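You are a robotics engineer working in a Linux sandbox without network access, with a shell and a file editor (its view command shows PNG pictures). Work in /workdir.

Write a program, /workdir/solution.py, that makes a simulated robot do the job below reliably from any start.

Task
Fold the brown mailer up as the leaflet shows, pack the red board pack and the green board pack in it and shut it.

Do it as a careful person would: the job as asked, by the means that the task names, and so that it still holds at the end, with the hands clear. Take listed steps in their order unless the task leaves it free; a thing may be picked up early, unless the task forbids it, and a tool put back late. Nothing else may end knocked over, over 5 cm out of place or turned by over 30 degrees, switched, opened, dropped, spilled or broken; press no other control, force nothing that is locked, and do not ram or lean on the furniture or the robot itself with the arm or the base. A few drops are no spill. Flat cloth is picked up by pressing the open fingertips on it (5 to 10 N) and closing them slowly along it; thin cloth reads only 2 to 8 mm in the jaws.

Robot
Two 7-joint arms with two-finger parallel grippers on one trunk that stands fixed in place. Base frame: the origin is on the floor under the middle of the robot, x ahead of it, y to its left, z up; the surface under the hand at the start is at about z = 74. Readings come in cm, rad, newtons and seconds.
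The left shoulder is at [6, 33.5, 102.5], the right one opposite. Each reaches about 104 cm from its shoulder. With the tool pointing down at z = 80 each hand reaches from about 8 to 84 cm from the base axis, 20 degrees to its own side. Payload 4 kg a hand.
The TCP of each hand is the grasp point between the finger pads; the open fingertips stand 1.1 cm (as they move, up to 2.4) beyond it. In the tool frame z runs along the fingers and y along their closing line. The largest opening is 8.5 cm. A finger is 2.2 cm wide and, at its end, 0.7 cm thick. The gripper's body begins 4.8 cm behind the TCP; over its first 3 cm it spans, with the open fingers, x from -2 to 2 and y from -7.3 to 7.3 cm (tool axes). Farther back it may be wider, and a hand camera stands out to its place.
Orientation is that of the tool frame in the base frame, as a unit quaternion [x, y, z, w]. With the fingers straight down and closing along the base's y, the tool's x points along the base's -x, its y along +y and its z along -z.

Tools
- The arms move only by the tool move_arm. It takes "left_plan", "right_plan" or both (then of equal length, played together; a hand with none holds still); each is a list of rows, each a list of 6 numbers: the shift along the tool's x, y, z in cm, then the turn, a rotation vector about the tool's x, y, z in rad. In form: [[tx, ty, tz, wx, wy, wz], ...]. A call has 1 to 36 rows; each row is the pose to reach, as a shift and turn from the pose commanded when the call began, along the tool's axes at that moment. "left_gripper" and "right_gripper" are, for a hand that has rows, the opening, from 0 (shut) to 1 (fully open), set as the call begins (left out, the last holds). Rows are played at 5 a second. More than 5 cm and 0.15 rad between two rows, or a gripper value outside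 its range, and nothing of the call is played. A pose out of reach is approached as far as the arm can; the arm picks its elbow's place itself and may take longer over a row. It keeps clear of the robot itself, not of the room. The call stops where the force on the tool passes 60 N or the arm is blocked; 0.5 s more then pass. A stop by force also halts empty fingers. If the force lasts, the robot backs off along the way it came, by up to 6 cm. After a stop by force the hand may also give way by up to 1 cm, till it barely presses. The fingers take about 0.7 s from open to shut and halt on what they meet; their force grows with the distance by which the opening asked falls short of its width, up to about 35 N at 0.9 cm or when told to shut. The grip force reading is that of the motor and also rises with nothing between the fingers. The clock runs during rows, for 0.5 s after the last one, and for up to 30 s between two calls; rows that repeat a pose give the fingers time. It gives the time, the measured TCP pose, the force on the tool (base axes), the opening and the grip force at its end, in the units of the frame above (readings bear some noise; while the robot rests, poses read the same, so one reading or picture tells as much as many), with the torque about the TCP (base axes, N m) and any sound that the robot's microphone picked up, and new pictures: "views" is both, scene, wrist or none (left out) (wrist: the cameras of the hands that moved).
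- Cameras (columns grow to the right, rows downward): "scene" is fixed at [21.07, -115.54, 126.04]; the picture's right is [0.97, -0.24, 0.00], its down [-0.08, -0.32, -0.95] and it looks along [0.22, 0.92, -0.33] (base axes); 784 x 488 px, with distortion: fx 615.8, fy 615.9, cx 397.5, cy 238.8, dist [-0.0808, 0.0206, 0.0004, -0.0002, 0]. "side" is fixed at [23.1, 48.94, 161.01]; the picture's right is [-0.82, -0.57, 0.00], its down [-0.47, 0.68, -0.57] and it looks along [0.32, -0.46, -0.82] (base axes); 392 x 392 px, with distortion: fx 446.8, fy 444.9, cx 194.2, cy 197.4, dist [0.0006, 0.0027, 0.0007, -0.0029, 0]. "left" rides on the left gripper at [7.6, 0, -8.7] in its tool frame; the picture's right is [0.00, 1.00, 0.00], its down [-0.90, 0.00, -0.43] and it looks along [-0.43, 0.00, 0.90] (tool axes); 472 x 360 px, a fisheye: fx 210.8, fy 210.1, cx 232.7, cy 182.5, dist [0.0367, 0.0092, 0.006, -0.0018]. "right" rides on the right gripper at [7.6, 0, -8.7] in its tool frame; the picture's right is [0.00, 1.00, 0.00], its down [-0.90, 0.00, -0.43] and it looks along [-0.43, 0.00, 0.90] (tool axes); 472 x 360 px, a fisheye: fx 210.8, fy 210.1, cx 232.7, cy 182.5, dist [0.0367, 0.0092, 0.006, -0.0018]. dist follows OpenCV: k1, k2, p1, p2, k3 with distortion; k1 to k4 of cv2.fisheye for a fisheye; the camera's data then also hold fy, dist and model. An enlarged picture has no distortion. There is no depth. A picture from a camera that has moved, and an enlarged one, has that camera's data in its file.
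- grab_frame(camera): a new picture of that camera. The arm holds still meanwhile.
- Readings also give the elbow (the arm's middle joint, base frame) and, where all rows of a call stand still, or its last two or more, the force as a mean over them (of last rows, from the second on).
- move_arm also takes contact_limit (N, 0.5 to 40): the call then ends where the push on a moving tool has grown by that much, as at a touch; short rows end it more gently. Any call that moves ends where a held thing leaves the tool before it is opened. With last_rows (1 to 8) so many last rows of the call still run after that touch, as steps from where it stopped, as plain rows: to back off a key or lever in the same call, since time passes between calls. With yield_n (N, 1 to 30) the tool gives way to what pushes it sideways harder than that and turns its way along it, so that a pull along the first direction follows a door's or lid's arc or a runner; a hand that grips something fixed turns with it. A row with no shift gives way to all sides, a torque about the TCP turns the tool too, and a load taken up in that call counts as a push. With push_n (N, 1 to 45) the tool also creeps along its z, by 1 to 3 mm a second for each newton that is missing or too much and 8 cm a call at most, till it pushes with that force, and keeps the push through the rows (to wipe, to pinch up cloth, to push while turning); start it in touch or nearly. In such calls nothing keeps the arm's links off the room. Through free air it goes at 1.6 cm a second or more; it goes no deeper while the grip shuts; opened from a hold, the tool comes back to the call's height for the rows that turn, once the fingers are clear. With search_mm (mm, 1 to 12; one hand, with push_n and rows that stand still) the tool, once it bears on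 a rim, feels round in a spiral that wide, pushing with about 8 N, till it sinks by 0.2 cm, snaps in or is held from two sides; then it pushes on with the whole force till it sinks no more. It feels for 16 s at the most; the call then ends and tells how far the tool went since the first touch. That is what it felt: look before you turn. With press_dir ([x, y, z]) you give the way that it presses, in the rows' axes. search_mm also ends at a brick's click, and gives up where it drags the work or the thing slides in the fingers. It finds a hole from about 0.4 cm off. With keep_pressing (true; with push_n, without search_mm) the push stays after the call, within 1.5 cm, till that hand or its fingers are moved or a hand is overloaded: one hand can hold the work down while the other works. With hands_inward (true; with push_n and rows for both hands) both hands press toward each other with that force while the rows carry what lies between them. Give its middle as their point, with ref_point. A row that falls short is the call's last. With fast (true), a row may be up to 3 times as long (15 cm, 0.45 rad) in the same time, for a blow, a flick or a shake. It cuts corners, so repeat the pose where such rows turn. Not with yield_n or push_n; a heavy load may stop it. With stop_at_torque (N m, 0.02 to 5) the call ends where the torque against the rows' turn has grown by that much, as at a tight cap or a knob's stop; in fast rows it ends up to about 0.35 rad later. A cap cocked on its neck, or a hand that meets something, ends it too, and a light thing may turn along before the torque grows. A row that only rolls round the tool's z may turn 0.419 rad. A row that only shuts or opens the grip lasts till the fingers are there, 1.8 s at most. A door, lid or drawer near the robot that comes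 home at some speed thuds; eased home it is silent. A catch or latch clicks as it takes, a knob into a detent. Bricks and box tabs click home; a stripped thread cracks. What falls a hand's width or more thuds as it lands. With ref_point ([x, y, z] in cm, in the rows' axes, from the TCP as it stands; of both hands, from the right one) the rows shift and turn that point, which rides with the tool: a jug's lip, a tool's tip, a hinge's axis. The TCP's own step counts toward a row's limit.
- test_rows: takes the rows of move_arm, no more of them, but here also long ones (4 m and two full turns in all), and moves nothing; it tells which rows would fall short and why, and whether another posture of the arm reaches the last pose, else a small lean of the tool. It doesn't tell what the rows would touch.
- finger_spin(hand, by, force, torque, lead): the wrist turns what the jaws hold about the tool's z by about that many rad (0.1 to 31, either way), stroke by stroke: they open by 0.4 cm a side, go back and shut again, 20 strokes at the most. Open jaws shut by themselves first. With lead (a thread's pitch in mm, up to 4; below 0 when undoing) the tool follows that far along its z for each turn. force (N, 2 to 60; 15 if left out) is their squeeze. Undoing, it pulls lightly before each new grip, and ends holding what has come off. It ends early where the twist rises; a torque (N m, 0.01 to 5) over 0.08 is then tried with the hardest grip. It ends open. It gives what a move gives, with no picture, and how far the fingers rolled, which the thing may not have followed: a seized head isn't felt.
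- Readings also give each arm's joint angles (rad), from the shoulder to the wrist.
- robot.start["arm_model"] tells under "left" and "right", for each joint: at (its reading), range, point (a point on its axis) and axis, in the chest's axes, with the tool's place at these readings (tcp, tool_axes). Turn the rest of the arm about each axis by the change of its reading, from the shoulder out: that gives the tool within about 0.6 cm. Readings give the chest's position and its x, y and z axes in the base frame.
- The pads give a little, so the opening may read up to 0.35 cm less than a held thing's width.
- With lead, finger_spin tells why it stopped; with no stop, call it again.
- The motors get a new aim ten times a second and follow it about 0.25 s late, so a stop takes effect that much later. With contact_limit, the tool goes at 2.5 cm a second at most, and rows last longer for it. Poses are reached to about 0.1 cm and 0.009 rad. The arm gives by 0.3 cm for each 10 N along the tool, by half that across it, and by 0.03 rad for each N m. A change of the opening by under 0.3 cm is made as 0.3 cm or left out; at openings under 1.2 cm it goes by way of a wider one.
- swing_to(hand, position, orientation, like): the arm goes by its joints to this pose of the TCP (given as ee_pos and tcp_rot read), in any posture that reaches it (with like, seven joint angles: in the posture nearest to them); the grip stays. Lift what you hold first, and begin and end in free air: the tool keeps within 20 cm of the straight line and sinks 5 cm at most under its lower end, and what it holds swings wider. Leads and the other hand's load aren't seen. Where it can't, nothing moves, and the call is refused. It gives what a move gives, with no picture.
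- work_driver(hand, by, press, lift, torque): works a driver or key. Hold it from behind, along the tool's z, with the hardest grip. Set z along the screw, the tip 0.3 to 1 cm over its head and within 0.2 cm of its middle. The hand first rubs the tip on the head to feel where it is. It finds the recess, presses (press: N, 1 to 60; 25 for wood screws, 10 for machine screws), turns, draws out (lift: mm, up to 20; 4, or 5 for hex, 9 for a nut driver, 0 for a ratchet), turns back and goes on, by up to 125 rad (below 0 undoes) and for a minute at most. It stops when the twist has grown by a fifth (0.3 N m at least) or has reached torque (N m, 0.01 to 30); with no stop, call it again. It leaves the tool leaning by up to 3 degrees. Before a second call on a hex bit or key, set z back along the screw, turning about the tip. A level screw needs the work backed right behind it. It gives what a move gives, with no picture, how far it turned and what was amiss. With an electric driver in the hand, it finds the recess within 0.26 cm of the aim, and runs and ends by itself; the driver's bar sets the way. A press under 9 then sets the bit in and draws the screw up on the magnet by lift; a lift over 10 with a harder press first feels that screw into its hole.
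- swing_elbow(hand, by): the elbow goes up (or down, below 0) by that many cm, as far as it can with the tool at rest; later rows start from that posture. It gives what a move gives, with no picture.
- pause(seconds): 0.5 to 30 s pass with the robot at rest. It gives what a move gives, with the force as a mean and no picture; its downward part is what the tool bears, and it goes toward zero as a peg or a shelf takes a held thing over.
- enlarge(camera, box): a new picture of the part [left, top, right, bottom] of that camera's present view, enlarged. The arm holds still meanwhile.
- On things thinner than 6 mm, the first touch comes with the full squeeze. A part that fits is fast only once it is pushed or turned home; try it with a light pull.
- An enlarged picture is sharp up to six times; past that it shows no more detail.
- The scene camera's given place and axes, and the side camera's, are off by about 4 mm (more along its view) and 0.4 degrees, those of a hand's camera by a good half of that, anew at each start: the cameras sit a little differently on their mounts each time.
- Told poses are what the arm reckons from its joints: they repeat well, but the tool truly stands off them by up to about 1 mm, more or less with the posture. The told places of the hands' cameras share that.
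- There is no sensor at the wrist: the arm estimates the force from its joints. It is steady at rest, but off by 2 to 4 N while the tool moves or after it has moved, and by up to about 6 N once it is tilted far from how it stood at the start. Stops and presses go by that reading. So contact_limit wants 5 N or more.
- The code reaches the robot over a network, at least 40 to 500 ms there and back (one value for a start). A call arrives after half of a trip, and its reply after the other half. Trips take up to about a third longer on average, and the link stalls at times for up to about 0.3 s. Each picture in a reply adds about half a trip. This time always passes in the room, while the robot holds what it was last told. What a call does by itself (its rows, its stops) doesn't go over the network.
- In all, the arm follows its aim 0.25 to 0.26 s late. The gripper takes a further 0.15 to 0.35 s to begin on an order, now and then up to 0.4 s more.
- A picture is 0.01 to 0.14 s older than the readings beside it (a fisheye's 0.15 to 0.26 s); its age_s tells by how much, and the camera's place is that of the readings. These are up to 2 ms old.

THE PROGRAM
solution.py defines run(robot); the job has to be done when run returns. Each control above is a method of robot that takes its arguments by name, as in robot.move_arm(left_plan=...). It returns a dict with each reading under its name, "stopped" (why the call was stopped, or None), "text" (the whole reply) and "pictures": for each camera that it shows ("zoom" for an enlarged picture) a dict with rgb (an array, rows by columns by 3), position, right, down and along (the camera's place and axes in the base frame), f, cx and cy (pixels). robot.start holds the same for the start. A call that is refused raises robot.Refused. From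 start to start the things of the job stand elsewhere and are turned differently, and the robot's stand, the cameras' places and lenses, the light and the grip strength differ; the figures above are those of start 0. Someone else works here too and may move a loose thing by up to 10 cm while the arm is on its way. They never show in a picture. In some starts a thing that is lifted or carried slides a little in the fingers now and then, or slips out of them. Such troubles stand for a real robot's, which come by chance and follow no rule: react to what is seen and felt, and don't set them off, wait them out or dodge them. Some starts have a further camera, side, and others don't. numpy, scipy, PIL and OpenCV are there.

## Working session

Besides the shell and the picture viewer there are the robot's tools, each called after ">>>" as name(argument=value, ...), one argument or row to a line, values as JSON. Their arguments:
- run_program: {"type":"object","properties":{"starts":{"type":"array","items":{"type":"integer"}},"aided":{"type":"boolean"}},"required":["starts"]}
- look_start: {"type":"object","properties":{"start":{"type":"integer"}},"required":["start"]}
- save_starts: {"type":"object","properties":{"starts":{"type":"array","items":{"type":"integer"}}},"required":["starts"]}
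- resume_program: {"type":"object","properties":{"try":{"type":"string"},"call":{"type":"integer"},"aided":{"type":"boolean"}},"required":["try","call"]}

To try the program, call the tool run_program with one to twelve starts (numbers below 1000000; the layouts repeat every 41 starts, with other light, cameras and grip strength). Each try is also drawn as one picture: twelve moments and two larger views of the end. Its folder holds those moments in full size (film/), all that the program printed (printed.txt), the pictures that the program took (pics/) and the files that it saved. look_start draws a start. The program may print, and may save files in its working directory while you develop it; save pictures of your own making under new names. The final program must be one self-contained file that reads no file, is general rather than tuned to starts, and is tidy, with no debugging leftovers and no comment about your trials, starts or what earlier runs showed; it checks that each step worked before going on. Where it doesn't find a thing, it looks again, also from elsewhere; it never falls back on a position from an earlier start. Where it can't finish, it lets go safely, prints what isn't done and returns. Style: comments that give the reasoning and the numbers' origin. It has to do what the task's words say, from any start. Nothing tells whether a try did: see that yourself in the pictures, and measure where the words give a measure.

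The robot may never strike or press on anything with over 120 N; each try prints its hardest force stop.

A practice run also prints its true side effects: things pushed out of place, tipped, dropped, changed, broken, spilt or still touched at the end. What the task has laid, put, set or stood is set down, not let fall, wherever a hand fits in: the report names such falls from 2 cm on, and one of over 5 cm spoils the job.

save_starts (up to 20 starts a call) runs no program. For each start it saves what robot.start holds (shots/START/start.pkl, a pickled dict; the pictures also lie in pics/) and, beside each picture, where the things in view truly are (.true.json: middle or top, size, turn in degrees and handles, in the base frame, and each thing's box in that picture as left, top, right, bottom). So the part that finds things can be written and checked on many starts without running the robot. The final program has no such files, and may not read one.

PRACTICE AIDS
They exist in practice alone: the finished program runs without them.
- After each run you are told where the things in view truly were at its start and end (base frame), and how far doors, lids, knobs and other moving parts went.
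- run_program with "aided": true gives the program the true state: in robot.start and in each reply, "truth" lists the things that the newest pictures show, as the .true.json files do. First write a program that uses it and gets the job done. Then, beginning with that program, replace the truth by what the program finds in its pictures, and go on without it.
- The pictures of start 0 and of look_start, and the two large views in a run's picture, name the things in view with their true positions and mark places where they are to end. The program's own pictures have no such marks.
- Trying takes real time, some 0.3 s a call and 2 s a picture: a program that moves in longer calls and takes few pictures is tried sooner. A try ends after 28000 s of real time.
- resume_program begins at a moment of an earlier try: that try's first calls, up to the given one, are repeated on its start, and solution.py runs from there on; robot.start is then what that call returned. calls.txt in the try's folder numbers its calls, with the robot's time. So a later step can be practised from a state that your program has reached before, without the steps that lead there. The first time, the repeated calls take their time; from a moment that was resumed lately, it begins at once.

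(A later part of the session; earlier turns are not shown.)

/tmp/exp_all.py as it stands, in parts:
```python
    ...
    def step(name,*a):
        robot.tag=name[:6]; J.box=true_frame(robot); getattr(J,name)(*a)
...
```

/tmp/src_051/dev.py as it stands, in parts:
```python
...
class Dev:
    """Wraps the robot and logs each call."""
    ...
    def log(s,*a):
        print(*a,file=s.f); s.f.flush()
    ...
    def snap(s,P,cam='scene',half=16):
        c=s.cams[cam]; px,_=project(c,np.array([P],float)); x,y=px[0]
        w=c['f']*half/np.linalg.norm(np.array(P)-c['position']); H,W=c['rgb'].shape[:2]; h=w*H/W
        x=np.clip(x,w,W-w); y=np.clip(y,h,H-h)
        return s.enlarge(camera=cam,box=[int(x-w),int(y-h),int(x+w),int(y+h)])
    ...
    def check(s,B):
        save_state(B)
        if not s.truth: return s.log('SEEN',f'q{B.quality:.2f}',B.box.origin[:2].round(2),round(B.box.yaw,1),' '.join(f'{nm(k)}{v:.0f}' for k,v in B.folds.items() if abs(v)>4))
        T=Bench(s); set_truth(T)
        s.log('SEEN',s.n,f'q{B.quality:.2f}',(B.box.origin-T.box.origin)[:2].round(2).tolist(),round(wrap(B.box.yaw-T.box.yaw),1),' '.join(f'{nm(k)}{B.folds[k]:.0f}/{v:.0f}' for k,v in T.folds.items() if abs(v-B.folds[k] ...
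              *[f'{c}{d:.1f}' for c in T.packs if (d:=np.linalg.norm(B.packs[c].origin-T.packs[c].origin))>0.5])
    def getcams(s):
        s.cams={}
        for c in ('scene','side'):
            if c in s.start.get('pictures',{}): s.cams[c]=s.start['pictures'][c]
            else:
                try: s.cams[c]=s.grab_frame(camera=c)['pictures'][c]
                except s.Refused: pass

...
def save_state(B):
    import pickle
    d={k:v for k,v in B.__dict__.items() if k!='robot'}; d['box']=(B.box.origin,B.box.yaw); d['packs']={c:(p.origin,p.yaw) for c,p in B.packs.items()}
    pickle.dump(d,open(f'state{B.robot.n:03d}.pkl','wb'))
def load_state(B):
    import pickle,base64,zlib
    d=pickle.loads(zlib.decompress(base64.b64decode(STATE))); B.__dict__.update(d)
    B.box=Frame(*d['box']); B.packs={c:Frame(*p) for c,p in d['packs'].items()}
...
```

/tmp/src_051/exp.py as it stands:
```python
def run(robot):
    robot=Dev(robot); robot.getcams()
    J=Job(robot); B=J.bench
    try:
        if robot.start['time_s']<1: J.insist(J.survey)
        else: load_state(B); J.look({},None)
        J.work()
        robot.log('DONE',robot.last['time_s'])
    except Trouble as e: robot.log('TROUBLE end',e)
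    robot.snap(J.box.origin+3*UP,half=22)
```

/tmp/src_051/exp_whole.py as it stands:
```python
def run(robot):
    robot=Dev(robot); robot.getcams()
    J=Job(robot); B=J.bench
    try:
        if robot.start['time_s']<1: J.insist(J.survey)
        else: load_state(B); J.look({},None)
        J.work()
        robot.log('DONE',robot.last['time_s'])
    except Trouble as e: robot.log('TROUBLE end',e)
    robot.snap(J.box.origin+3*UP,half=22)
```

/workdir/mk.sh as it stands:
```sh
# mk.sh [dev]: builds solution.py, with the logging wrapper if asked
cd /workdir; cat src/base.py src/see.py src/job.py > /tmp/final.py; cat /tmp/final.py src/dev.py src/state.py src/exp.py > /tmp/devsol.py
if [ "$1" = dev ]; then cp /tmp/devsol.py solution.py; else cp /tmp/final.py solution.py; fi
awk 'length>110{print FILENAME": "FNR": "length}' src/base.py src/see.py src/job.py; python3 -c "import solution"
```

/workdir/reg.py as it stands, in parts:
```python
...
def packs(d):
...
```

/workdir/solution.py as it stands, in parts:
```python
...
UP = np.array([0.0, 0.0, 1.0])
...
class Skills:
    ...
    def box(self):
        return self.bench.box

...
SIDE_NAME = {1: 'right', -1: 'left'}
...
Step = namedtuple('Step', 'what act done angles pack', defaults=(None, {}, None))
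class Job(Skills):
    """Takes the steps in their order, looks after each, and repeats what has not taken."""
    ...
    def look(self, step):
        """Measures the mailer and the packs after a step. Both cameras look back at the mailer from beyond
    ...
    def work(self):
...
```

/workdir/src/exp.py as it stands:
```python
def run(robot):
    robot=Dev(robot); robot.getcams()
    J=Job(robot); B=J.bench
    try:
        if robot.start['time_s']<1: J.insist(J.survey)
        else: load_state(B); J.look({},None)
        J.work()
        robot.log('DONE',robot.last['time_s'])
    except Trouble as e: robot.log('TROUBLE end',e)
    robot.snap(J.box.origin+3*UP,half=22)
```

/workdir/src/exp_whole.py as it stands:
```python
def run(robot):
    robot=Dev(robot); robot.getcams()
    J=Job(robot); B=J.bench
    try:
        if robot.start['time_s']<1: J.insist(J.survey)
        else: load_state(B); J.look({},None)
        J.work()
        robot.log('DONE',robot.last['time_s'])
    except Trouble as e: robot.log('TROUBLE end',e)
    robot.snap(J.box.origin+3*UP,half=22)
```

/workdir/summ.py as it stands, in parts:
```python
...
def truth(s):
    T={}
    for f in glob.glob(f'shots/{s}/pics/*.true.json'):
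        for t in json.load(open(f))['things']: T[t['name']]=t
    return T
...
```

>>> run_program(
  starts=[42,43,47,48,49,55,85,86],
)

```text
start 42: the program ran to its end; ended at 727 s after 342 calls; force stops 0; side effects: none; picture: runs/052_start42/film.png
truly, at the start (base frame, cm): brown mailer middle [64.9, -6.5, 74.1], turned 79.0 degrees; red board pack middle [77.1, 14.2, 75.0], turned -142.0 degrees; brown mailer inside top [64.5, -6.5, 74.2], turned 79.0 degrees; green board pack middle [62.4, -39.3, 75.0], turned 122.0 degrees; brown mailer left inner wall middle [61.6, -22.5, 74.1], turned to 0.0 degrees (shut 90.0, open 0.0); brown mailer left wall top middle [62.1, -20.0, 74.1], turned to 0.0 degrees (shut 90.0, open 0.0); brown mailer left outer wall middle [62.6, -17.5, 74.1], turned to -0.0 degrees (shut 90.0, open 0.0); brown mailer left back ear middle [55.0, -15.8, 74.1], turned to 0.0 degrees (shut 90.0, open 0.0); brown mailer right lid wing middle [51.0, 6.1, 74.1], turned to 0.0 degrees (shut 90.0, open 0.0); brown mailer left front ear middle [70.3, -18.9, 74.1], turned to -0.0 degrees (shut 90.0, open 0.0); brown mailer right back ear middle [59.4, 5.8, 74.1], turned to 0.0 degrees (shut 90.0, open 0.0); brown mailer left lid wing middle [47.2, -12.9, 74.1], turned to 0.0 degrees (shut 90.0, open 0.0); brown mailer right inner wall middle [68.1, 9.5, 74.1], turned to 0.0 degrees (shut 90.0, open 0.0); brown mailer right wall top middle [67.6, 7.0, 74.1], turned to 0.0 degrees (shut 90.0, open 0.0); brown mailer right outer wall middle [67.1, 4.4, 74.1], turned to -0.0 degrees (shut 90.0, open 0.0); brown mailer lid middle [49.4, -3.4, 74.1], turned to -0.0 degrees (shut 90.0, open 0.0)
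truly, at the end (base frame, cm): brown mailer middle [54.4, -0.7, 74.1], turned 89.0 degrees; red board pack middle [54.9, 2.9, 75.2], turned -92.0 degrees; brown mailer inside top [54.0, -0.7, 74.2], turned 89.0 degrees; green board pack middle [54.7, -4.0, 75.2], turned 88.0 degrees; brown mailer left wall top middle [54.3, -9.4, 78.8], turned to 88.8 degrees (shut 90.0, open 0.0); brown mailer right wall top middle [54.6, 7.9, 78.8], turned to 91.0 degrees (shut 90.0, open 0.0); brown mailer left outer wall middle [54.3, -9.6, 76.5], turned to 89.4 degrees (shut 90.0, open 0.0); brown mailer left back ear middle [51.1, -9.3, 76.2], turned to 89.5 degrees (shut 90.0, open 0.0); brown mailer left lid wing middle [54.4, -8.8, 76.9], turned to 88.6 degrees (shut 90.0, open 0.0); brown mailer left inner wall middle [54.3, -9.1, 76.5], turned to 90.3 degrees (shut 90.0, open 0.0); brown mailer left front ear middle [57.5, -9.4, 76.3], turned to 89.5 degrees (shut 90.0, open 0.0); brown mailer right back ear middle [51.5, 7.9, 76.2], turned to 89.5 degrees (shut 90.0, open 0.0); brown mailer right outer wall middle [54.6, 8.1, 76.5], turned to 89.5 degrees (shut 90.0, open 0.0); brown mailer right lid wing middle [54.8, 7.3, 76.9], turned to 87.6 degrees (shut 90.0, open 0.0); brown mailer right inner wall middle [54.6, 7.6, 76.5], turned to 89.2 degrees (shut 90.0, open 0.0); brown mailer right front ear middle [57.8, 7.8, 76.3], turned to 89.5 degrees (shut 90.0, open 0.0)
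truly, parts that move: brown mailer left inner wall turns from 90 (shut) to 0 (open) degrees: 0 at the start, -24.6 to 95.1 on the way, 90.3 at the end; brown mailer left wall top turns from 90 (shut) to 0 (open) degrees: 0 at the start, 0 to 129.7 on the way, 88.8 at the end; brown mailer left outer wall turns from 90 (shut) to 0 (open) degrees: -0 at the start, -0.2 to 90.5 on the way, 89.4 at the end; brown mailer left back ear turns from 90 (shut) to 0 (open) degrees: 0 at the start, -17 to 154.7 on the way, 89.5 at the end; brown mailer right lid wing turns from 90 (shut) to 0 (open) degrees: 0 at the start, -0.3 to 154.1 on the way, 87.6 at the end; brown mailer left front ear turns from 90 (shut) to 0 (open) degrees: -0 at the start, -27.7 to 155.1 on the way, 89.5 at the end; brown mailer right back ear turns from 90 (shut) to 0 (open) degrees: 0 at the start, -17 to 153.9 on the way, 89.5 at the end; brown mailer left lid wing turns from 90 (shut) to 0 (open) degrees: 0 at the start, 0 to 152.7 on the way, 88.6 at the end
The mailer is folded, holds both packs and is shut.

start 43: the program ran to its end; ended at 685 s after 345 calls; force stops 0; side effects: none; picture: runs/052_start43/film.png
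truly, at the start (base frame, cm): brown mailer middle [44.7, 13.0, 74.1], turned 21.0 degrees; red board pack middle [55.2, 44.5, 75.0], turned -110.0 degrees; brown mailer inside top [44.6, 13.4, 74.2], turned 21.0 degrees; green board pack middle [52.7, -15.8, 75.0], turned 47.0 degrees; brown mailer front wall middle [47.5, 5.6, 74.1], turned to 0.0 degrees (shut 90.0, open 0.0); brown mailer left front ear middle [37.2, 1.8, 74.1], turned to -0.0 degrees (shut 90.0, open 0.0); brown mailer right lid wing middle [48.1, 31.5, 74.1], turned to 0.0 degrees (shut 90.0, open 0.0); brown mailer right back ear middle [52.2, 24.2, 74.1], turned to 0.0 degrees (shut 90.0, open 0.0); brown mailer left outer wall middle [34.2, 9.1, 74.1], turned to -0.0 degrees (shut 90.0, open 0.0); brown mailer right front ear middle [57.8, 9.6, 74.1], turned to -0.0 degrees (shut 90.0, open 0.0); brown mailer left wall top middle [31.8, 8.2, 74.1], turned to 0.0 degrees (shut 90.0, open 0.0); brown mailer lid middle [39.1, 27.8, 74.1], turned to -0.0 degrees (shut 90.0, open 0.0); brown mailer tuck flap middle [36.5, 34.8, 74.1], turned to -0.0 degrees (shut 90.0, open 0.0); brown mailer left inner wall middle [29.4, 7.3, 74.1], turned to 0.0 degrees (shut 90.0, open 0.0); brown mailer back wall middle [41.9, 20.5, 74.1], turned to -0.0 degrees (shut 90.0, open 0.0); brown mailer right wall top middle [57.6, 17.9, 74.1], turned to 0.0 degrees (shut 90.0, open 0.0)
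truly, at the end (base frame, cm): brown mailer middle [50.7, 1.3, 74.1], turned 91.0 degrees; red board pack middle [50.9, 4.9, 75.2], turned -89.0 degrees; brown mailer inside top [50.3, 1.3, 74.2], turned 91.0 degrees; green board pack middle [51.1, -2.0, 75.2], turned 91.0 degrees; brown mailer right wall top middle [50.5, 9.9, 78.8], turned to 90.7 degrees (shut 90.0, open 0.0); brown mailer right outer wall middle [50.5, 10.1, 76.5], turned to 89.5 degrees (shut 90.0, open 0.0); brown mailer left wall top middle [50.8, -7.4, 78.8], turned to 90.2 degrees (shut 90.0, open 0.0); brown mailer right lid wing middle [50.7, 9.3, 76.9], turned to 87.3 degrees (shut 90.0, open 0.0); brown mailer right inner wall middle [50.5, 9.7, 76.5], turned to 89.6 degrees (shut 90.0, open 0.0); brown mailer right back ear middle [47.4, 9.8, 76.2], turned to 89.5 degrees (shut 90.0, open 0.0); brown mailer right front ear middle [53.7, 9.9, 76.3], turned to 89.5 degrees (shut 90.0, open 0.0); brown mailer left outer wall middle [50.8, -7.6, 76.5], turned to 89.4 degrees (shut 90.0, open 0.0); brown mailer left lid wing middle [51.0, -6.8, 76.9], turned to 87.7 degrees (shut 90.0, open 0.0); brown mailer left inner wall middle [50.8, -7.1, 76.5], turned to 89.8 degrees (shut 90.0, open 0.0); brown mailer left back ear middle [47.7, -7.4, 76.2], turned to 89.5 degrees (shut 90.0, open 0.0); brown mailer left front ear middle [54.0, -7.3, 76.3], turned to 89.5 degrees (shut 90.0, open 0.0)
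truly, parts that move: brown mailer front wall turns from 90 (shut) to 0 (open) degrees: 0 at the start, 0 to 149.1 on the way, 89.4 at the end; brown mailer left front ear turns from 90 (shut) to 0 (open) degrees: -0 at the start, -27.7 to 155.9 on the way, 89.5 at the end; brown mailer right lid wing turns from 90 (shut) to 0 (open) degrees: 0 at the start, 0 to 154.1 on the way, 87.3 at the end; brown mailer right back ear turns from 90 (shut) to 0 (open) degrees: 0 at the start, -18.6 to 153.5 on the way, 89.5 at the end; brown mailer left outer wall turns from 90 (shut) to 0 (open) degrees: -0 at the start, -0 to 90.5 on the way, 89.4 at the end; brown mailer right front ear turns from 90 (shut) to 0 (open) degrees: -0 at the start, -27.7 to 155.4 on the way, 89.5 at the end; brown mailer left wall top turns from 90 (shut) to 0 (open) degrees: 0 at the start, 0 to 130.7 on the way, 90.2 at the end; brown mailer lid turns from 90 (shut) to 0 (open) degrees: -0 at the start, -14.8 to 91.2 on the way, 91.2 at the end
The mailer is folded, holds both packs and is shut.

start 47: the program ran to its end; ended at 689 s after 332 calls; force stops 0; side effects: none; picture: runs/052_start47/film.png
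truly, at the start (base frame, cm): brown mailer middle [58.7, 3.6, 74.1], turned -169.0 degrees; red board pack middle [64.1, 26.3, 75.0], turned -66.0 degrees; brown mailer inside top [58.8, 3.2, 74.2], turned -169.0 degrees; green board pack middle [66.8, -28.7, 75.0], turned -40.0 degrees; brown mailer right lid wing middle [52.2, -14.0, 74.1], turned to 0.0 degrees (shut 90.0, open 0.0); brown mailer tuck flap middle [63.1, -19.3, 74.1], turned to -0.0 degrees (shut 90.0, open 0.0); brown mailer lid middle [61.7, -11.9, 74.1], turned to -0.0 degrees (shut 90.0, open 0.0); brown mailer right back ear middle [49.4, -6.2, 74.1], turned to 0.0 degrees (shut 90.0, open 0.0); brown mailer front wall middle [57.2, 11.3, 74.1], turned to 0.0 degrees (shut 90.0, open 0.0); brown mailer left front ear middle [68.0, 13.3, 74.1], turned to -0.0 degrees (shut 90.0, open 0.0); brown mailer back wall middle [60.2, -4.2, 74.1], turned to -0.0 degrees (shut 90.0, open 0.0); brown mailer right front ear middle [46.4, 9.1, 74.1], turned to -0.0 degrees (shut 90.0, open 0.0); brown mailer right wall top middle [45.2, 0.9, 74.1], turned to -0.0 degrees (shut 90.0, open 0.0); brown mailer right inner wall middle [42.7, 0.5, 74.1], turned to -0.0 degrees (shut 90.0, open 0.0); brown mailer right outer wall middle [47.7, 1.4, 74.1], turned to -0.0 degrees (shut 90.0, open 0.0); brown mailer left lid wing middle [71.3, -10.3, 74.1], turned to 0.0 degrees (shut 90.0, open 0.0)
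truly, at the end (base frame, cm): brown mailer middle [54.4, -1.0, 74.1], turned 88.0 degrees; green board pack middle [54.6, -4.3, 75.2], turned -92.0 degrees; brown mailer left wall top middle [54.2, -9.6, 78.8], turned to 90.8 degrees (shut 90.0, open 0.0); brown mailer left outer wall middle [54.1, -9.9, 76.5], turned to 89.4 degrees (shut 90.0, open 0.0); brown mailer right wall top middle [54.7, 7.6, 78.8], turned to 90.5 degrees (shut 90.0, open 0.0); brown mailer left back ear middle [51.0, -9.5, 76.2], turned to 89.5 degrees (shut 90.0, open 0.0); brown mailer left lid wing middle [54.3, -9.1, 76.9], turned to 87.9 degrees (shut 90.0, open 0.0); brown mailer left inner wall middle [54.2, -9.4, 76.5], turned to 89.0 degrees (shut 90.0, open 0.0); brown mailer left front ear middle [57.4, -9.7, 76.3], turned to 89.5 degrees (shut 90.0, open 0.0); brown mailer right back ear middle [51.5, 7.7, 76.2], turned to 89.5 degrees (shut 90.0, open 0.0); brown mailer right outer wall middle [54.7, 7.8, 76.5], turned to 89.5 degrees (shut 90.0, open 0.0); brown mailer right lid wing middle [54.8, 7.0, 76.9], turned to 87.5 degrees (shut 90.0, open 0.0); brown mailer right inner wall middle [54.7, 7.4, 76.5], turned to 89.7 degrees (shut 90.0, open 0.0); brown mailer right front ear middle [57.9, 7.5, 76.3], turned to 89.5 degrees (shut 90.0, open 0.0); brown mailer lid middle [54.4, -1.0, 78.6], turned to 91.1 degrees (shut 90.0, open 0.0); brown mailer back wall middle [48.9, -0.9, 76.4], turned to 91.1 degrees (shut 90.0, open 0.0)
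truly, parts that move: brown mailer right lid wing turns from 90 (shut) to 0 (open) degrees: 0 at the start, 0 to 151.6 on the way, 87.5 at the end; brown mailer tuck flap turns from 90 (shut) to 0 (open) degrees: -0 at the start, -6.3 to 105 on the way, 88.3 at the end; brown mailer lid turns from 90 (shut) to 0 (open) degrees: -0 at the start, -13.7 to 91.1 on the way, 91.1 at the end; brown mailer right back ear turns from 90 (shut) to 0 (open) degrees: 0 at the start, -21.6 to 150.1 on the way, 89.5 at the end; brown mailer front wall turns from 90 (shut) to 0 (open) degrees: 0 at the start, 0 to 149.6 on the way, 89.4 at the end; brown mailer left front ear turns from 90 (shut) to 0 (open) degrees: -0 at the start, -27.7 to 156.1 on the way, 89.5 at the end; brown mailer back wall turns from 90 (shut) to 0 (open) degrees: -0 at the start, -0.2 to 149.8 on the way, 91.1 at the end; brown mailer right front ear turns from 90 (shut) to 0 (open) degrees: -0 at the start, -27.7 to 158.8 on the way, 89.5 at the end
The mailer is folded, holds both packs and is shut.

start 48: the program ran to its end; ended at 806 s after 372 calls; force stops 0; side effects: none; picture: runs/052_start48/film.png
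truly, at the start (base frame, cm): brown mailer middle [57.5, 12.3, 74.1], turned -146.0 degrees; red board pack middle [69.8, 32.2, 75.0], turned -114.0 degrees; brown mailer inside top [57.8, 11.9, 74.2], turned -146.0 degrees; green board pack middle [46.4, -14.9, 75.0], turned 30.0 degrees; brown mailer right lid wing middle [58.5, -6.5, 74.1], turned to 0.0 degrees (shut 90.0, open 0.0); brown mailer right back ear middle [52.8, -0.3, 74.1], turned to 0.0 degrees (shut 90.0, open 0.0); brown mailer tuck flap middle [70.6, -7.1, 74.1], turned to -0.0 degrees (shut 90.0, open 0.0); brown mailer right inner wall middle [44.0, 3.2, 74.1], turned to 0.0 degrees (shut 90.0, open 0.0); brown mailer lid middle [66.4, -0.8, 74.1], turned to -0.0 degrees (shut 90.0, open 0.0); brown mailer right wall top middle [46.1, 4.6, 74.1], turned to 0.0 degrees (shut 90.0, open 0.0); brown mailer right outer wall middle [48.3, 6.0, 74.1], turned to -0.0 degrees (shut 90.0, open 0.0); brown mailer back wall middle [62.0, 5.7, 74.1], turned to -0.0 degrees (shut 90.0, open 0.0); brown mailer left front ear middle [62.3, 24.9, 74.1], turned to -0.0 degrees (shut 90.0, open 0.0); brown mailer front wall middle [53.1, 18.8, 74.1], turned to 0.0 degrees (shut 90.0, open 0.0); brown mailer right front ear middle [44.0, 12.6, 74.1], turned to -0.0 degrees (shut 90.0, open 0.0); brown mailer left lid wing middle [74.6, 4.4, 74.1], turned to 0.0 degrees (shut 90.0, open 0.0)
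truly, at the end (base frame, cm): brown mailer middle [50.8, -0.7, 74.1], turned 88.0 degrees; red board pack middle [51.4, 2.9, 75.2], turned -92.0 degrees; brown mailer inside top [50.4, -0.6, 74.2], turned 88.0 degrees; green board pack middle [51.0, -3.9, 75.2], turned 88.0 degrees; brown mailer left wall top middle [50.5, -9.3, 78.8], turned to 90.7 degrees (shut 90.0, open 0.0); brown mailer right wall top middle [51.1, 8.0, 78.8], turned to 89.9 degrees (shut 90.0, open 0.0); brown mailer left outer wall middle [50.5, -9.5, 76.5], turned to 89.4 degrees (shut 90.0, open 0.0); brown mailer left lid wing middle [50.7, -8.7, 76.9], turned to 89.1 degrees (shut 90.0, open 0.0); brown mailer left inner wall middle [50.5, -9.0, 76.5], turned to 89.1 degrees (shut 90.0, open 0.0); brown mailer left front ear middle [53.7, -9.4, 76.3], turned to 89.5 degrees (shut 90.0, open 0.0); brown mailer left back ear middle [47.4, -9.1, 76.2], turned to 89.5 degrees (shut 90.0, open 0.0); brown mailer right outer wall middle [51.2, 8.2, 76.5], turned to 89.5 degrees (shut 90.0, open 0.0); brown mailer right lid wing middle [51.3, 7.4, 76.9], turned to 87.5 degrees (shut 90.0, open 0.0); brown mailer right inner wall middle [51.1, 7.7, 76.5], turned to 90.3 degrees (shut 90.0, open 0.0); brown mailer right back ear middle [48.0, 8.1, 76.2], turned to 89.5 degrees (shut 90.0, open 0.0); brown mailer right front ear middle [54.3, 7.8, 76.3], turned to 89.5 degrees (shut 90.0, open 0.0)
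truly, parts that move: brown mailer right lid wing turns from 90 (shut) to 0 (open) degrees: 0 at the start, 0 to 152.4 on the way, 87.5 at the end; brown mailer right back ear turns from 90 (shut) to 0 (open) degrees: 0 at the start, -21.6 to 153 on the way, 89.5 at the end; brown mailer tuck flap turns from 90 (shut) to 0 (open) degrees: -0 at the start, -5.1 to 109.5 on the way, 88.2 at the end; brown mailer right inner wall turns from 90 (shut) to 0 (open) degrees: 0 at the start, -13.2 to 106.2 on the way, 90.3 at the end; brown mailer lid turns from 90 (shut) to 0 (open) degrees: -0 at the start, -14.9 to 91.2 on the way, 91.2 at the end; brown mailer right wall top turns from 90 (shut) to 0 (open) degrees: 0 at the start, 0 to 121.8 on the way, 89.9 at the end; brown mailer right outer wall turns from 90 (shut) to 0 (open) degrees: -0 at the start, -0 to 90.5 on the way, 89.5 at the end; brown mailer back wall turns from 90 (shut) to 0 (open) degrees: -0 at the start, -0.2 to 149.8 on the way, 90 at the end
The mailer is folded, holds both packs and is shut.

start 49: the program ran to its end; ended at 792 s after 368 calls; force stops 0; side effects: none; picture: runs/052_start49/film.png
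truly, at the start (base frame, cm): brown mailer middle [58.7, 16.3, 74.1], turned -160.0 degrees; red board pack middle [55.3, 45.5, 75.0], turned -176.0 degrees; brown mailer inside top [58.9, 15.9, 74.2], turned -160.0 degrees; green board pack middle [59.5, -19.6, 75.0], turned -82.0 degrees; brown mailer front wall middle [56.0, 23.7, 74.1], turned to 0.0 degrees (shut 90.0, open 0.0); brown mailer right lid wing middle [55.1, -2.1, 74.1], turned to 0.0 degrees (shut 90.0, open 0.0); brown mailer left front ear middle [66.4, 27.4, 74.1], turned to -0.0 degrees (shut 90.0, open 0.0); brown mailer right front ear middle [45.7, 19.9, 74.1], turned to -0.0 degrees (shut 90.0, open 0.0); brown mailer tuck flap middle [66.7, -5.6, 74.1], turned to -0.0 degrees (shut 90.0, open 0.0); brown mailer right back ear middle [51.0, 5.2, 74.1], turned to 0.0 degrees (shut 90.0, open 0.0); brown mailer lid middle [64.1, 1.5, 74.1], turned to -0.0 degrees (shut 90.0, open 0.0); brown mailer left outer wall middle [69.3, 20.1, 74.1], turned to -0.0 degrees (shut 90.0, open 0.0); brown mailer right outer wall middle [48.2, 12.5, 74.1], turned to -0.0 degrees (shut 90.0, open 0.0); brown mailer left wall top middle [71.7, 21.0, 74.1], turned to 0.0 degrees (shut 90.0, open 0.0); brown mailer right wall top middle [45.8, 11.6, 74.1], turned to 0.0 degrees (shut 90.0, open 0.0); brown mailer left inner wall middle [74.1, 21.9, 74.1], turned to 0.0 degrees (shut 90.0, open 0.0)
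truly, at the end (base frame, cm): brown mailer middle [50.8, -1.5, 74.1], turned 87.0 degrees; red board pack middle [51.1, 2.4, 75.2], turned -93.0 degrees; brown mailer inside top [50.4, -1.5, 74.2], turned 87.0 degrees; green board pack middle [51.0, -4.7, 75.2], turned -93.0 degrees; brown mailer left wall top middle [50.4, -10.1, 78.8], turned to 90.5 degrees (shut 90.0, open 0.0); brown mailer left outer wall middle [50.3, -10.3, 76.5], turned to 89.4 degrees (shut 90.0, open 0.0); brown mailer left lid wing middle [50.6, -9.5, 76.9], turned to 87.9 degrees (shut 90.0, open 0.0); brown mailer left inner wall middle [50.4, -9.8, 76.5], turned to 89.4 degrees (shut 90.0, open 0.0); brown mailer right wall top middle [51.2, 7.1, 78.8], turned to 90.2 degrees (shut 90.0, open 0.0); brown mailer left front ear middle [53.6, -10.2, 76.3], turned to 89.5 degrees (shut 90.0, open 0.0); brown mailer left back ear middle [47.2, -9.9, 76.2], turned to 89.5 degrees (shut 90.0, open 0.0); brown mailer right outer wall middle [51.2, 7.4, 76.5], turned to 89.5 degrees (shut 90.0, open 0.0); brown mailer right lid wing middle [51.4, 6.6, 76.9], turned to 87.4 degrees (shut 90.0, open 0.0); brown mailer right back ear middle [48.1, 7.3, 76.2], turned to 89.5 degrees (shut 90.0, open 0.0); brown mailer right inner wall middle [51.2, 6.9, 76.5], turned to 90.1 degrees (shut 90.0, open 0.0); brown mailer right front ear middle [54.4, 7.0, 76.3], turned to 89.5 degrees (shut 90.0, open 0.0)
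truly, parts that move: brown mailer front wall turns from 90 (shut) to 0 (open) degrees: 0 at the start, 0 to 149.6 on the way, 89.3 at the end; brown mailer right lid wing turns from 90 (shut) to 0 (open) degrees: 0 at the start, -0.7 to 150.9 on the way, 87.4 at the end; brown mailer left front ear turns from 90 (shut) to 0 (open) degrees: -0 at the start, -27.7 to 155 on the way, 89.5 at the end; brown mailer right front ear turns from 90 (shut) to 0 (open) degrees: -0 at the start, -27.7 to 154.5 on the way, 89.5 at the end; brown mailer tuck flap turns from 90 (shut) to 0 (open) degrees: -0 at the start, -5.8 to 107.3 on the way, 88.4 at the end; brown mailer right back ear turns from 90 (shut) to 0 (open) degrees: 0 at the start, -20.1 to 153.6 on the way, 89.5 at the end; brown mailer lid turns from 90 (shut) to 0 (open) degrees: -0 at the start, -15.5 to 91 on the way, 91 at the end; brown mailer left outer wall turns from 90 (shut) to 0 (open) degrees: -0 at the start, -0.1 to 90.5 on the way, 89.4 at the end
The mailer is folded, holds both packs and is shut.

start 55: the program ran to its end; ended at 751 s after 351 calls; force stops 0; side effects: none; picture: runs/052_start55/film.png
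truly, at the start (base frame, cm): brown mailer middle [68.2, 10.7, 74.1], turned 47.0 degrees; red board pack middle [76.2, 30.7, 75.0], turned 70.0 degrees; brown mailer inside top [67.9, 10.9, 74.2], turned 47.0 degrees; green board pack middle [61.7, -17.2, 75.0], turned 125.0 degrees; brown mailer left inner wall middle [57.1, -1.2, 74.1], turned to 0.0 degrees (shut 90.0, open 0.0); brown mailer left wall top middle [58.8, 0.6, 74.1], turned to 0.0 degrees (shut 90.0, open 0.0); brown mailer left front ear middle [66.4, -2.7, 74.1], turned to -0.0 degrees (shut 90.0, open 0.0); brown mailer left outer wall middle [60.6, 2.5, 74.1], turned to -0.0 degrees (shut 90.0, open 0.0); brown mailer tuck flap middle [51.2, 26.6, 74.1], turned to -0.0 degrees (shut 90.0, open 0.0); brown mailer lid middle [56.7, 21.5, 74.1], turned to -0.0 degrees (shut 90.0, open 0.0); brown mailer left lid wing middle [49.9, 14.6, 74.1], turned to 0.0 degrees (shut 90.0, open 0.0); brown mailer left back ear middle [55.0, 8.0, 74.1], turned to 0.0 degrees (shut 90.0, open 0.0); brown mailer right lid wing middle [63.2, 28.7, 74.1], turned to 0.0 degrees (shut 90.0, open 0.0); brown mailer back wall middle [62.4, 16.1, 74.1], turned to -0.0 degrees (shut 90.0, open 0.0); brown mailer right back ear middle [70.1, 24.0, 74.1], turned to 0.0 degrees (shut 90.0, open 0.0); brown mailer front wall middle [74.0, 5.3, 74.1], turned to 0.0 degrees (shut 90.0, open 0.0)
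truly, at the end (base frame, cm): brown mailer middle [51.0, 1.1, 74.1], turned 92.0 degrees; red board pack middle [51.1, 4.9, 75.2], turned 92.0 degrees; brown mailer inside top [50.6, 1.1, 74.2], turned 92.0 degrees; green board pack middle [51.5, -2.0, 75.2], turned 92.0 degrees; brown mailer right wall top middle [50.7, 9.7, 78.8], turned to 91.1 degrees (shut 90.0, open 0.0); brown mailer right outer wall middle [50.7, 10.0, 76.5], turned to 89.5 degrees (shut 90.0, open 0.0); brown mailer left wall top middle [51.2, -7.5, 78.8], turned to 89.9 degrees (shut 90.0, open 0.0); brown mailer right lid wing middle [50.9, 9.2, 76.9], turned to 87.3 degrees (shut 90.0, open 0.0); brown mailer right inner wall middle [50.7, 9.5, 76.5], turned to 89.3 degrees (shut 90.0, open 0.0); brown mailer right back ear middle [47.6, 9.6, 76.2], turned to 89.5 degrees (shut 90.0, open 0.0); brown mailer right front ear middle [53.9, 9.8, 76.3], turned to 89.5 degrees (shut 90.0, open 0.0); brown mailer left outer wall middle [51.2, -7.7, 76.5], turned to 89.4 degrees (shut 90.0, open 0.0); brown mailer left lid wing middle [51.4, -6.9, 76.9], turned to 87.8 degrees (shut 90.0, open 0.0); brown mailer left inner wall middle [51.2, -7.3, 76.5], turned to 90.0 degrees (shut 90.0, open 0.0); brown mailer left back ear middle [48.1, -7.6, 76.2], turned to 89.5 degrees (shut 90.0, open 0.0); brown mailer left front ear middle [54.4, -7.4, 76.3], turned to 89.5 degrees (shut 90.0, open 0.0)
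truly, parts that move: brown mailer left inner wall turns from 90 (shut) to 0 (open) degrees: 0 at the start, -25.9 to 105.5 on the way, 90 at the end; brown mailer left wall top turns from 90 (shut) to 0 (open) degrees: 0 at the start, 0 to 133 on the way, 89.9 at the end; brown mailer left front ear turns from 90 (shut) to 0 (open) degrees: -0 at the start, -27.7 to 157.9 on the way, 89.5 at the end; brown mailer left outer wall turns from 90 (shut) to 0 (open) degrees: -0 at the start, -0 to 90.5 on the way, 89.4 at the end; brown mailer tuck flap turns from 90 (shut) to 0 (open) degrees: -0 at the start, -5.5 to 109.3 on the way, 88.3 at the end; brown mailer lid turns from 90 (shut) to 0 (open) degrees: -0 at the start, -15.4 to 91.1 on the way, 91.1 at the end; brown mailer left lid wing turns from 90 (shut) to 0 (open) degrees: 0 at the start, 0 to 151.2 on the way, 87.8 at the end; brown mailer left back ear turns from 90 (shut) to 0 (open) degrees: 0 at the start, -18.8 to 152.6 on the way, 89.5 at the end
The mailer is folded, holds both packs and is shut.

start 85: the program ran to its end; ended at 777 s after 327 calls; force stops 0; side effects: none; picture: runs/052_start85/film.png
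truly, at the start (base frame, cm): brown mailer middle [44.7, 15.9, 74.1], turned 128.0 degrees; red board pack middle [48.9, 41.7, 75.0], turned 162.0 degrees; brown mailer inside top [44.4, 15.6, 74.2], turned 128.0 degrees; green board pack middle [53.3, -26.9, 75.0], turned 165.0 degrees; brown mailer left back ear middle [45.4, 2.4, 74.1], turned to 0.0 degrees (shut 90.0, open 0.0); brown mailer left lid wing middle [38.1, -1.7, 74.1], turned to 0.0 degrees (shut 90.0, open 0.0); brown mailer left inner wall middle [54.8, 3.1, 74.1], turned to 0.0 degrees (shut 90.0, open 0.0); brown mailer left wall top middle [53.2, 5.1, 74.1], turned to 0.0 degrees (shut 90.0, open 0.0); brown mailer left outer wall middle [51.6, 7.1, 74.1], turned to -0.0 degrees (shut 90.0, open 0.0); brown mailer back wall middle [38.4, 10.9, 74.1], turned to -0.0 degrees (shut 90.0, open 0.0); brown mailer lid middle [32.3, 6.1, 74.1], turned to -0.0 degrees (shut 90.0, open 0.0); brown mailer left front ear middle [57.6, 12.1, 74.1], turned to -0.0 degrees (shut 90.0, open 0.0); brown mailer tuck flap middle [26.4, 1.5, 74.1], turned to -0.0 degrees (shut 90.0, open 0.0); brown mailer right front ear middle [44.0, 29.4, 74.1], turned to -0.0 degrees (shut 90.0, open 0.0); brown mailer front wall middle [50.9, 20.8, 74.1], turned to 0.0 degrees (shut 90.0, open 0.0); brown mailer right lid wing middle [26.1, 13.6, 74.1], turned to 0.0 degrees (shut 90.0, open 0.0)
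truly, at the end (base frame, cm): brown mailer middle [51.2, 1.2, 74.1], turned 91.0 degrees; red board pack middle [51.3, 4.8, 75.2], turned -89.0 degrees; brown mailer inside top [50.8, 1.2, 74.2], turned 91.0 degrees; green board pack middle [51.3, -2.1, 75.2], turned 91.0 degrees; brown mailer right wall top middle [51.0, 9.8, 78.8], turned to 90.7 degrees (shut 90.0, open 0.0); brown mailer right outer wall middle [51.0, 10.0, 76.5], turned to 89.5 degrees (shut 90.0, open 0.0); brown mailer left wall top middle [51.3, -7.5, 78.8], turned to 91.2 degrees (shut 90.0, open 0.0); brown mailer right lid wing middle [51.1, 9.2, 76.9], turned to 87.4 degrees (shut 90.0, open 0.0); brown mailer right inner wall middle [51.0, 9.6, 76.5], turned to 89.6 degrees (shut 90.0, open 0.0); brown mailer right back ear middle [47.8, 9.7, 76.2], turned to 89.5 degrees (shut 90.0, open 0.0); brown mailer right front ear middle [54.2, 9.8, 76.3], turned to 89.5 degrees (shut 90.0, open 0.0); brown mailer left outer wall middle [51.3, -7.7, 76.5], turned to 89.4 degrees (shut 90.0, open 0.0); brown mailer left lid wing middle [51.5, -6.9, 76.9], turned to 87.9 degrees (shut 90.0, open 0.0); brown mailer left back ear middle [48.2, -7.5, 76.2], turned to 89.5 degrees (shut 90.0, open 0.0); brown mailer left inner wall middle [51.3, -7.2, 76.5], turned to 88.6 degrees (shut 90.0, open 0.0); brown mailer left front ear middle [54.5, -7.4, 76.3], turned to 89.5 degrees (shut 90.0, open 0.0)
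truly, parts that move: brown mailer left back ear turns from 90 (shut) to 0 (open) degrees: 0 at the start, -24.2 to 154.4 on the way, 89.5 at the end; brown mailer left lid wing turns from 90 (shut) to 0 (open) degrees: 0 at the start, -1.1 to 152.3 on the way, 87.9 at the end; brown mailer left inner wall turns from 90 (shut) to 0 (open) degrees: 0 at the start, -26.3 to 105.3 on the way, 88.6 at the end; brown mailer left wall top turns from 90 (shut) to 0 (open) degrees: 0 at the start, 0 to 132.5 on the way, 91.2 at the end; brown mailer left outer wall turns from 90 (shut) to 0 (open) degrees: -0 at the start, -0.2 to 90.5 on the way, 89.4 at the end; brown mailer back wall turns from 90 (shut) to 0 (open) degrees: -0 at the start, -0.4 to 150.8 on the way, 90.3 at the end; brown mailer lid turns from 90 (shut) to 0 (open) degrees: -0 at the start, -16.5 to 91.2 on the way, 91.2 at the end; brown mailer left front ear turns from 90 (shut) to 0 (open) degrees: -0 at the start, -27.7 to 156 on the way, 89.5 at the end
The mailer is folded, holds both packs and is shut.

start 86: the program ran to its end; ended at 646 s after 327 calls; force stops 0; side effects: none; picture: runs/052_start86/film.png
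truly, at the start (base frame, cm): brown mailer middle [54.8, -3.5, 74.1], turned -48.0 degrees; red board pack middle [50.2, 26.5, 75.0], turned 130.0 degrees; brown mailer inside top [55.1, -3.3, 74.2], turned -48.0 degrees; green board pack middle [63.3, -35.5, 75.0], turned 46.0 degrees; brown mailer left back ear middle [53.2, 9.9, 74.1], turned to 0.0 degrees (shut 90.0, open 0.0); brown mailer left lid wing middle [60.1, 14.4, 74.1], turned to 0.0 degrees (shut 90.0, open 0.0); brown mailer left wall top middle [45.5, 6.7, 74.1], turned to 0.0 degrees (shut 90.0, open 0.0); brown mailer left outer wall middle [47.3, 4.8, 74.1], turned to -0.0 degrees (shut 90.0, open 0.0); brown mailer left inner wall middle [43.8, 8.6, 74.1], turned to 0.0 degrees (shut 90.0, open 0.0); brown mailer back wall middle [60.7, 1.8, 74.1], turned to -0.0 degrees (shut 90.0, open 0.0); brown mailer lid middle [66.5, 7.1, 74.1], turned to -0.0 degrees (shut 90.0, open 0.0); brown mailer left front ear middle [41.6, -0.6, 74.1], turned to -0.0 degrees (shut 90.0, open 0.0); brown mailer tuck flap middle [72.1, 12.1, 74.1], turned to -0.0 degrees (shut 90.0, open 0.0); brown mailer front wall middle [48.9, -8.9, 74.1], turned to 0.0 degrees (shut 90.0, open 0.0); brown mailer right lid wing middle [73.2, 0.0, 74.1], turned to 0.0 degrees (shut 90.0, open 0.0); brown mailer right back ear middle [68.0, -6.5, 74.1], turned to 0.0 degrees (shut 90.0, open 0.0)
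truly, at the end (base frame, cm): brown mailer middle [50.8, 0.9, 74.1], turned 92.0 degrees; red board pack middle [51.1, 4.6, 75.2], turned 93.0 degrees; brown mailer inside top [50.4, 0.9, 74.2], turned 92.0 degrees; green board pack middle [51.3, -2.2, 75.2], turned 92.0 degrees; brown mailer right wall top middle [50.6, 9.5, 78.8], turned to 91.7 degrees (shut 90.0, open 0.0); brown mailer left wall top middle [51.1, -7.7, 78.8], turned to 91.5 degrees (shut 90.0, open 0.0); brown mailer right outer wall middle [50.6, 9.8, 76.5], turned to 89.5 degrees (shut 90.0, open 0.0); brown mailer right lid wing middle [50.8, 9.0, 76.9], turned to 87.5 degrees (shut 90.0, open 0.0); brown mailer right inner wall middle [50.6, 9.3, 76.5], turned to 88.5 degrees (shut 90.0, open 0.0); brown mailer right front ear middle [53.8, 9.6, 76.3], turned to 89.5 degrees (shut 90.0, open 0.0); brown mailer right back ear middle [47.4, 9.4, 76.2], turned to 89.5 degrees (shut 90.0, open 0.0); brown mailer left outer wall middle [51.1, -7.9, 76.5], turned to 89.4 degrees (shut 90.0, open 0.0); brown mailer left lid wing middle [51.3, -7.1, 76.9], turned to 87.9 degrees (shut 90.0, open 0.0); brown mailer left back ear middle [48.0, -7.8, 76.2], turned to 89.5 degrees (shut 90.0, open 0.0); brown mailer left inner wall middle [51.1, -7.4, 76.5], turned to 88.3 degrees (shut 90.0, open 0.0); brown mailer left front ear middle [54.3, -7.6, 76.3], turned to 89.5 degrees (shut 90.0, open 0.0)
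truly, parts that move: brown mailer left back ear turns from 90 (shut) to 0 (open) degrees: 0 at the start, -22.5 to 153.4 on the way, 89.5 at the end; brown mailer left lid wing turns from 90 (shut) to 0 (open) degrees: 0 at the start, 0 to 154.2 on the way, 87.9 at the end; brown mailer left wall top turns from 90 (shut) to 0 (open) degrees: 0 at the start, 0 to 126.4 on the way, 91.5 at the end; brown mailer left outer wall turns from 90 (shut) to 0 (open) degrees: -0 at the start, -0.2 to 90.5 on the way, 89.4 at the end; brown mailer left inner wall turns from 90 (shut) to 0 (open) degrees: 0 at the start, -21.3 to 107 on the way, 88.3 at the end; brown mailer back wall turns from 90 (shut) to 0 (open) degrees: -0 at the start, -0.5 to 150.1 on the way, 90.7 at the end; brown mailer lid turns from 90 (shut) to 0 (open) degrees: -0 at the start, -13.4 to 91.1 on the way, 91.1 at the end; brown mailer left front ear turns from 90 (shut) to 0 (open) degrees: -0 at the start, -27.7 to 156.9 on the way, 89.5 at the end
The mailer is folded, holds both packs and is shut.
```

View /workdir/runs/052_start48/film.png

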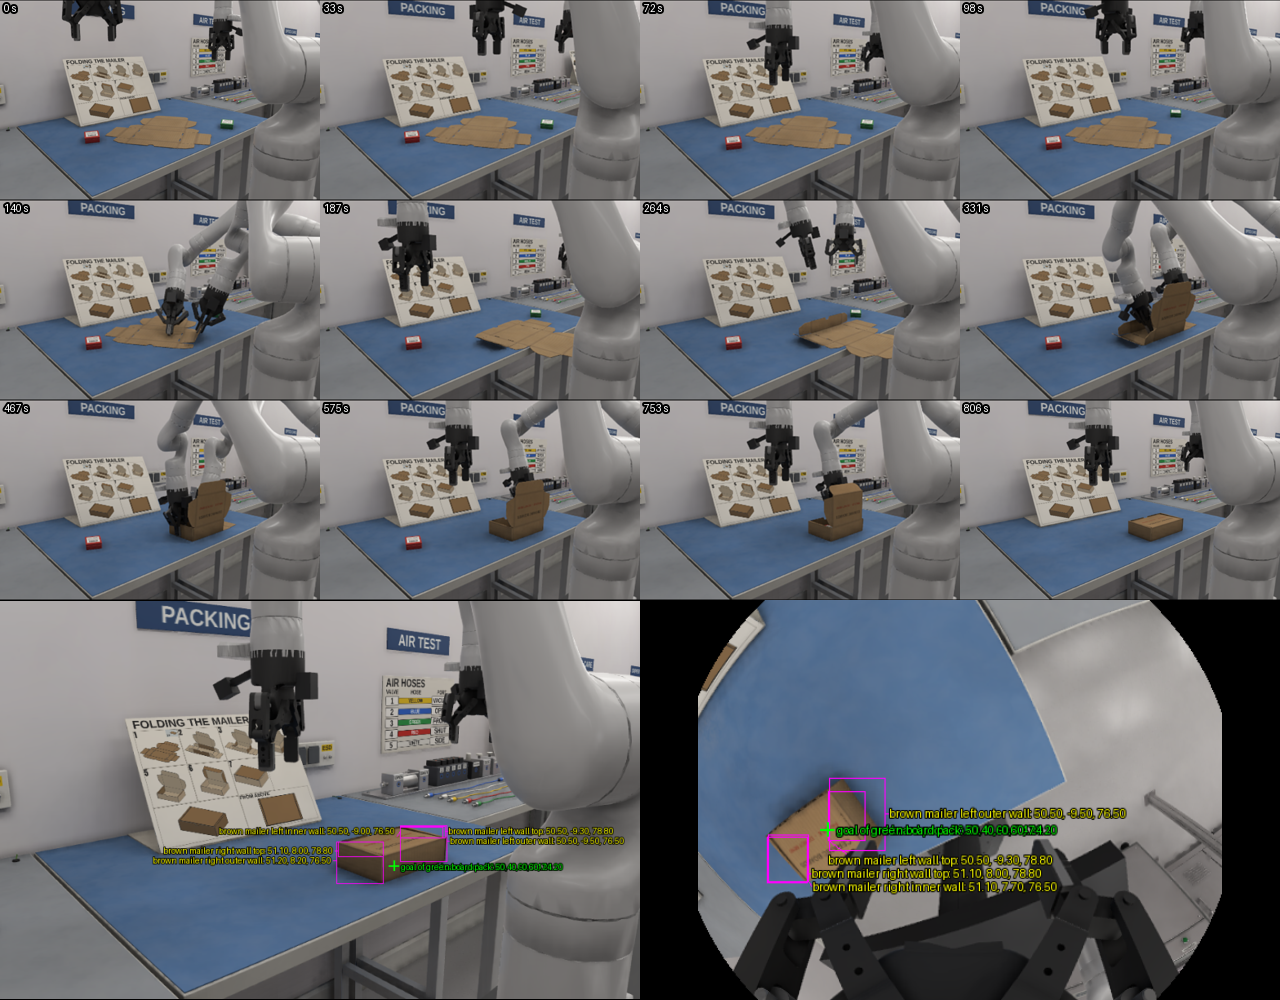

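```bash
cd /workdir; mkdir -p /tmp/src_052; cp src/*.py /tmp/src_052/; cp solution.py /tmp/solution_052.py; python3 - <<'EOF'
s=open('src/dev.py').read()
s=s.replace("f'q{B.quality:.2f}'","f'q{QUAL[0]:.2f}'")
s=s.replace("d={k:v for k,v in B.__dict__.items() if k!='robot'}","d={k:v for k,v in B.__dict__.items() if k not in('robot','doubted')}")
s+='''
QUAL=[0]
def _wrap(cls,name):
    def deco(f):
        old=getattr(cls,name); setattr(cls,name,lambda self,*a,**k:f(old,self,*a,**k))
    return deco
_mm=match_mailer
def match_mailer(*a):
    r=_mm(*a); QUAL[0]=max(QUAL[0],r[0]); return r
TAGS={'raising the front':'front','raising the back':'back','folding in the right':'ears1','folding in the left':'ears-1','locking the right':'side1','locking the left':'side-1','folding the right':'wing1','folding the left':'wing-1','packing the red':'packr','packing the green':'packg','moving':'park'}
@_wrap(Job,'attempt')
def _(old,self,step):
    self.arms.robot.tag=next((v for k,v in TAGS.items() if step.what.startswith(k)),step.what[:4]); return old(self,step)
@_wrap(Job,'look')
def _(old,self,step):
    r=self.arms.robot; r.tag='look'; QUAL[0]=0
    try: return old(self,step)
    finally: r.check(self.bench)
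@_wrap(Job,'trouble_with')
def _(old,self,act):
    r=self.arms.robot
    def act2():
        try: act()
        except self.failures as e:
            r.log('TROUBLE',r.n,r.tag,e); self.box and r.snap(self.box.origin+3*UP,half=22); raise
    return old(self,act2)
@_wrap(Bench,'find_pack')
def _(old,self,views,colour,*a,**k):
    f=old(self,views,colour,*a,**k); p=self.packs.get(colour)
    self.robot.log('pack',colour,f,p and p.origin.round(1).tolist(),p and round(p.yaw)); return f
'''
open('src/dev.py','w').write(s)
open('src/exp.py','w').write('''def run(robot):
    robot=Dev(robot); robot.getcams()
    J=Job(robot)
    if robot.start['time_s']>1:
        load_state(J.bench); J.survey=lambda:J.look(Step('',None))
        for s in (1,-1): J.clicks[f'locking the {SIDE_NAME[s]} wall']=2*(J.bench.folds['outer',s]>80)
    J.work()
    robot.log('DONE',robot.last['time_s'],J.bench.folds['lid']>85)
    robot.snap(J.box.origin+3*UP,half=22)
''')
EOF
cp src/exp.py src/exp_whole.py; ./mk.sh dev; ./lg 51_0 x packing | head -40; python3 - <<'EOF'
import json
for l in open('/workdir/runs/051_start0/truth.jsonl'):
    j=json.loads(l)
    if j['n']==345: print([t for t in j['truth'] if 'pack' in t['name']])
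EOF
```

```text
338 PACKING L:[42.4,29.6,81.1]o7.53 R:[49.9,-26.0,96.4] 
pack red [41.39, 30.34, 53.9] 0.8
340 L:[42.1,29.8,79.2] 
pack red [41.43, 30.33, 53.81] 0.85
342 L:[42.2,29.7,76.6] 
343 L:[42.2,29.8,76.7]o4.99 
344 L:[42.2,29.8,77.8] 
345 L:[52.7,2.3,81.7]f[0,0,-3] 
346 L:[52.1,2.3,76.9] 
347 L:o5.66 
348 L:[52.1,2.3,79.3] 
349 L:[56.8,2.9,85.9] 
355 PACKING R:[41.3,-31.9,81.2]o7.53 
pack green [41.17, -33.05, -9.1] 0.93
357 R:[41.4,-32.1,79.1] 
pack green [41.16, -33.03, -8.93] 0.93
359 R:[41.4,-32.0,76.6] 
360 R:o4.99 
361 R:[41.4,-32.1,77.8]f[-2,1,-3] 
362 R:[52.6,-4.4,81.7]f[0,0,0] 
363 R:[52.0,-4.4,76.9]f[-3,0,0] 
364 R:[52.0,-4.3,76.9]o5.66 
365 R:[52.0,-4.3,79.4] 
366 R:[56.7,-5.2,85.9] 
[{'name': 'red board pack', 'centre': [51.8, 2.3, 80.1], 'size': [5.0, 6.8, 2.1], 'yaw': 88.0, 'tilt': 0, 'foot_top_z': [79.0, 81.2]}, {'name': 'green board pack', 'centre': [41.1, -32.9, 75.0], 'size': [5.0, 6.8, 2.1], 'yaw': -9.0, 'tilt': 0, 'foot_top_z': [74.0, 76.1]}]
```

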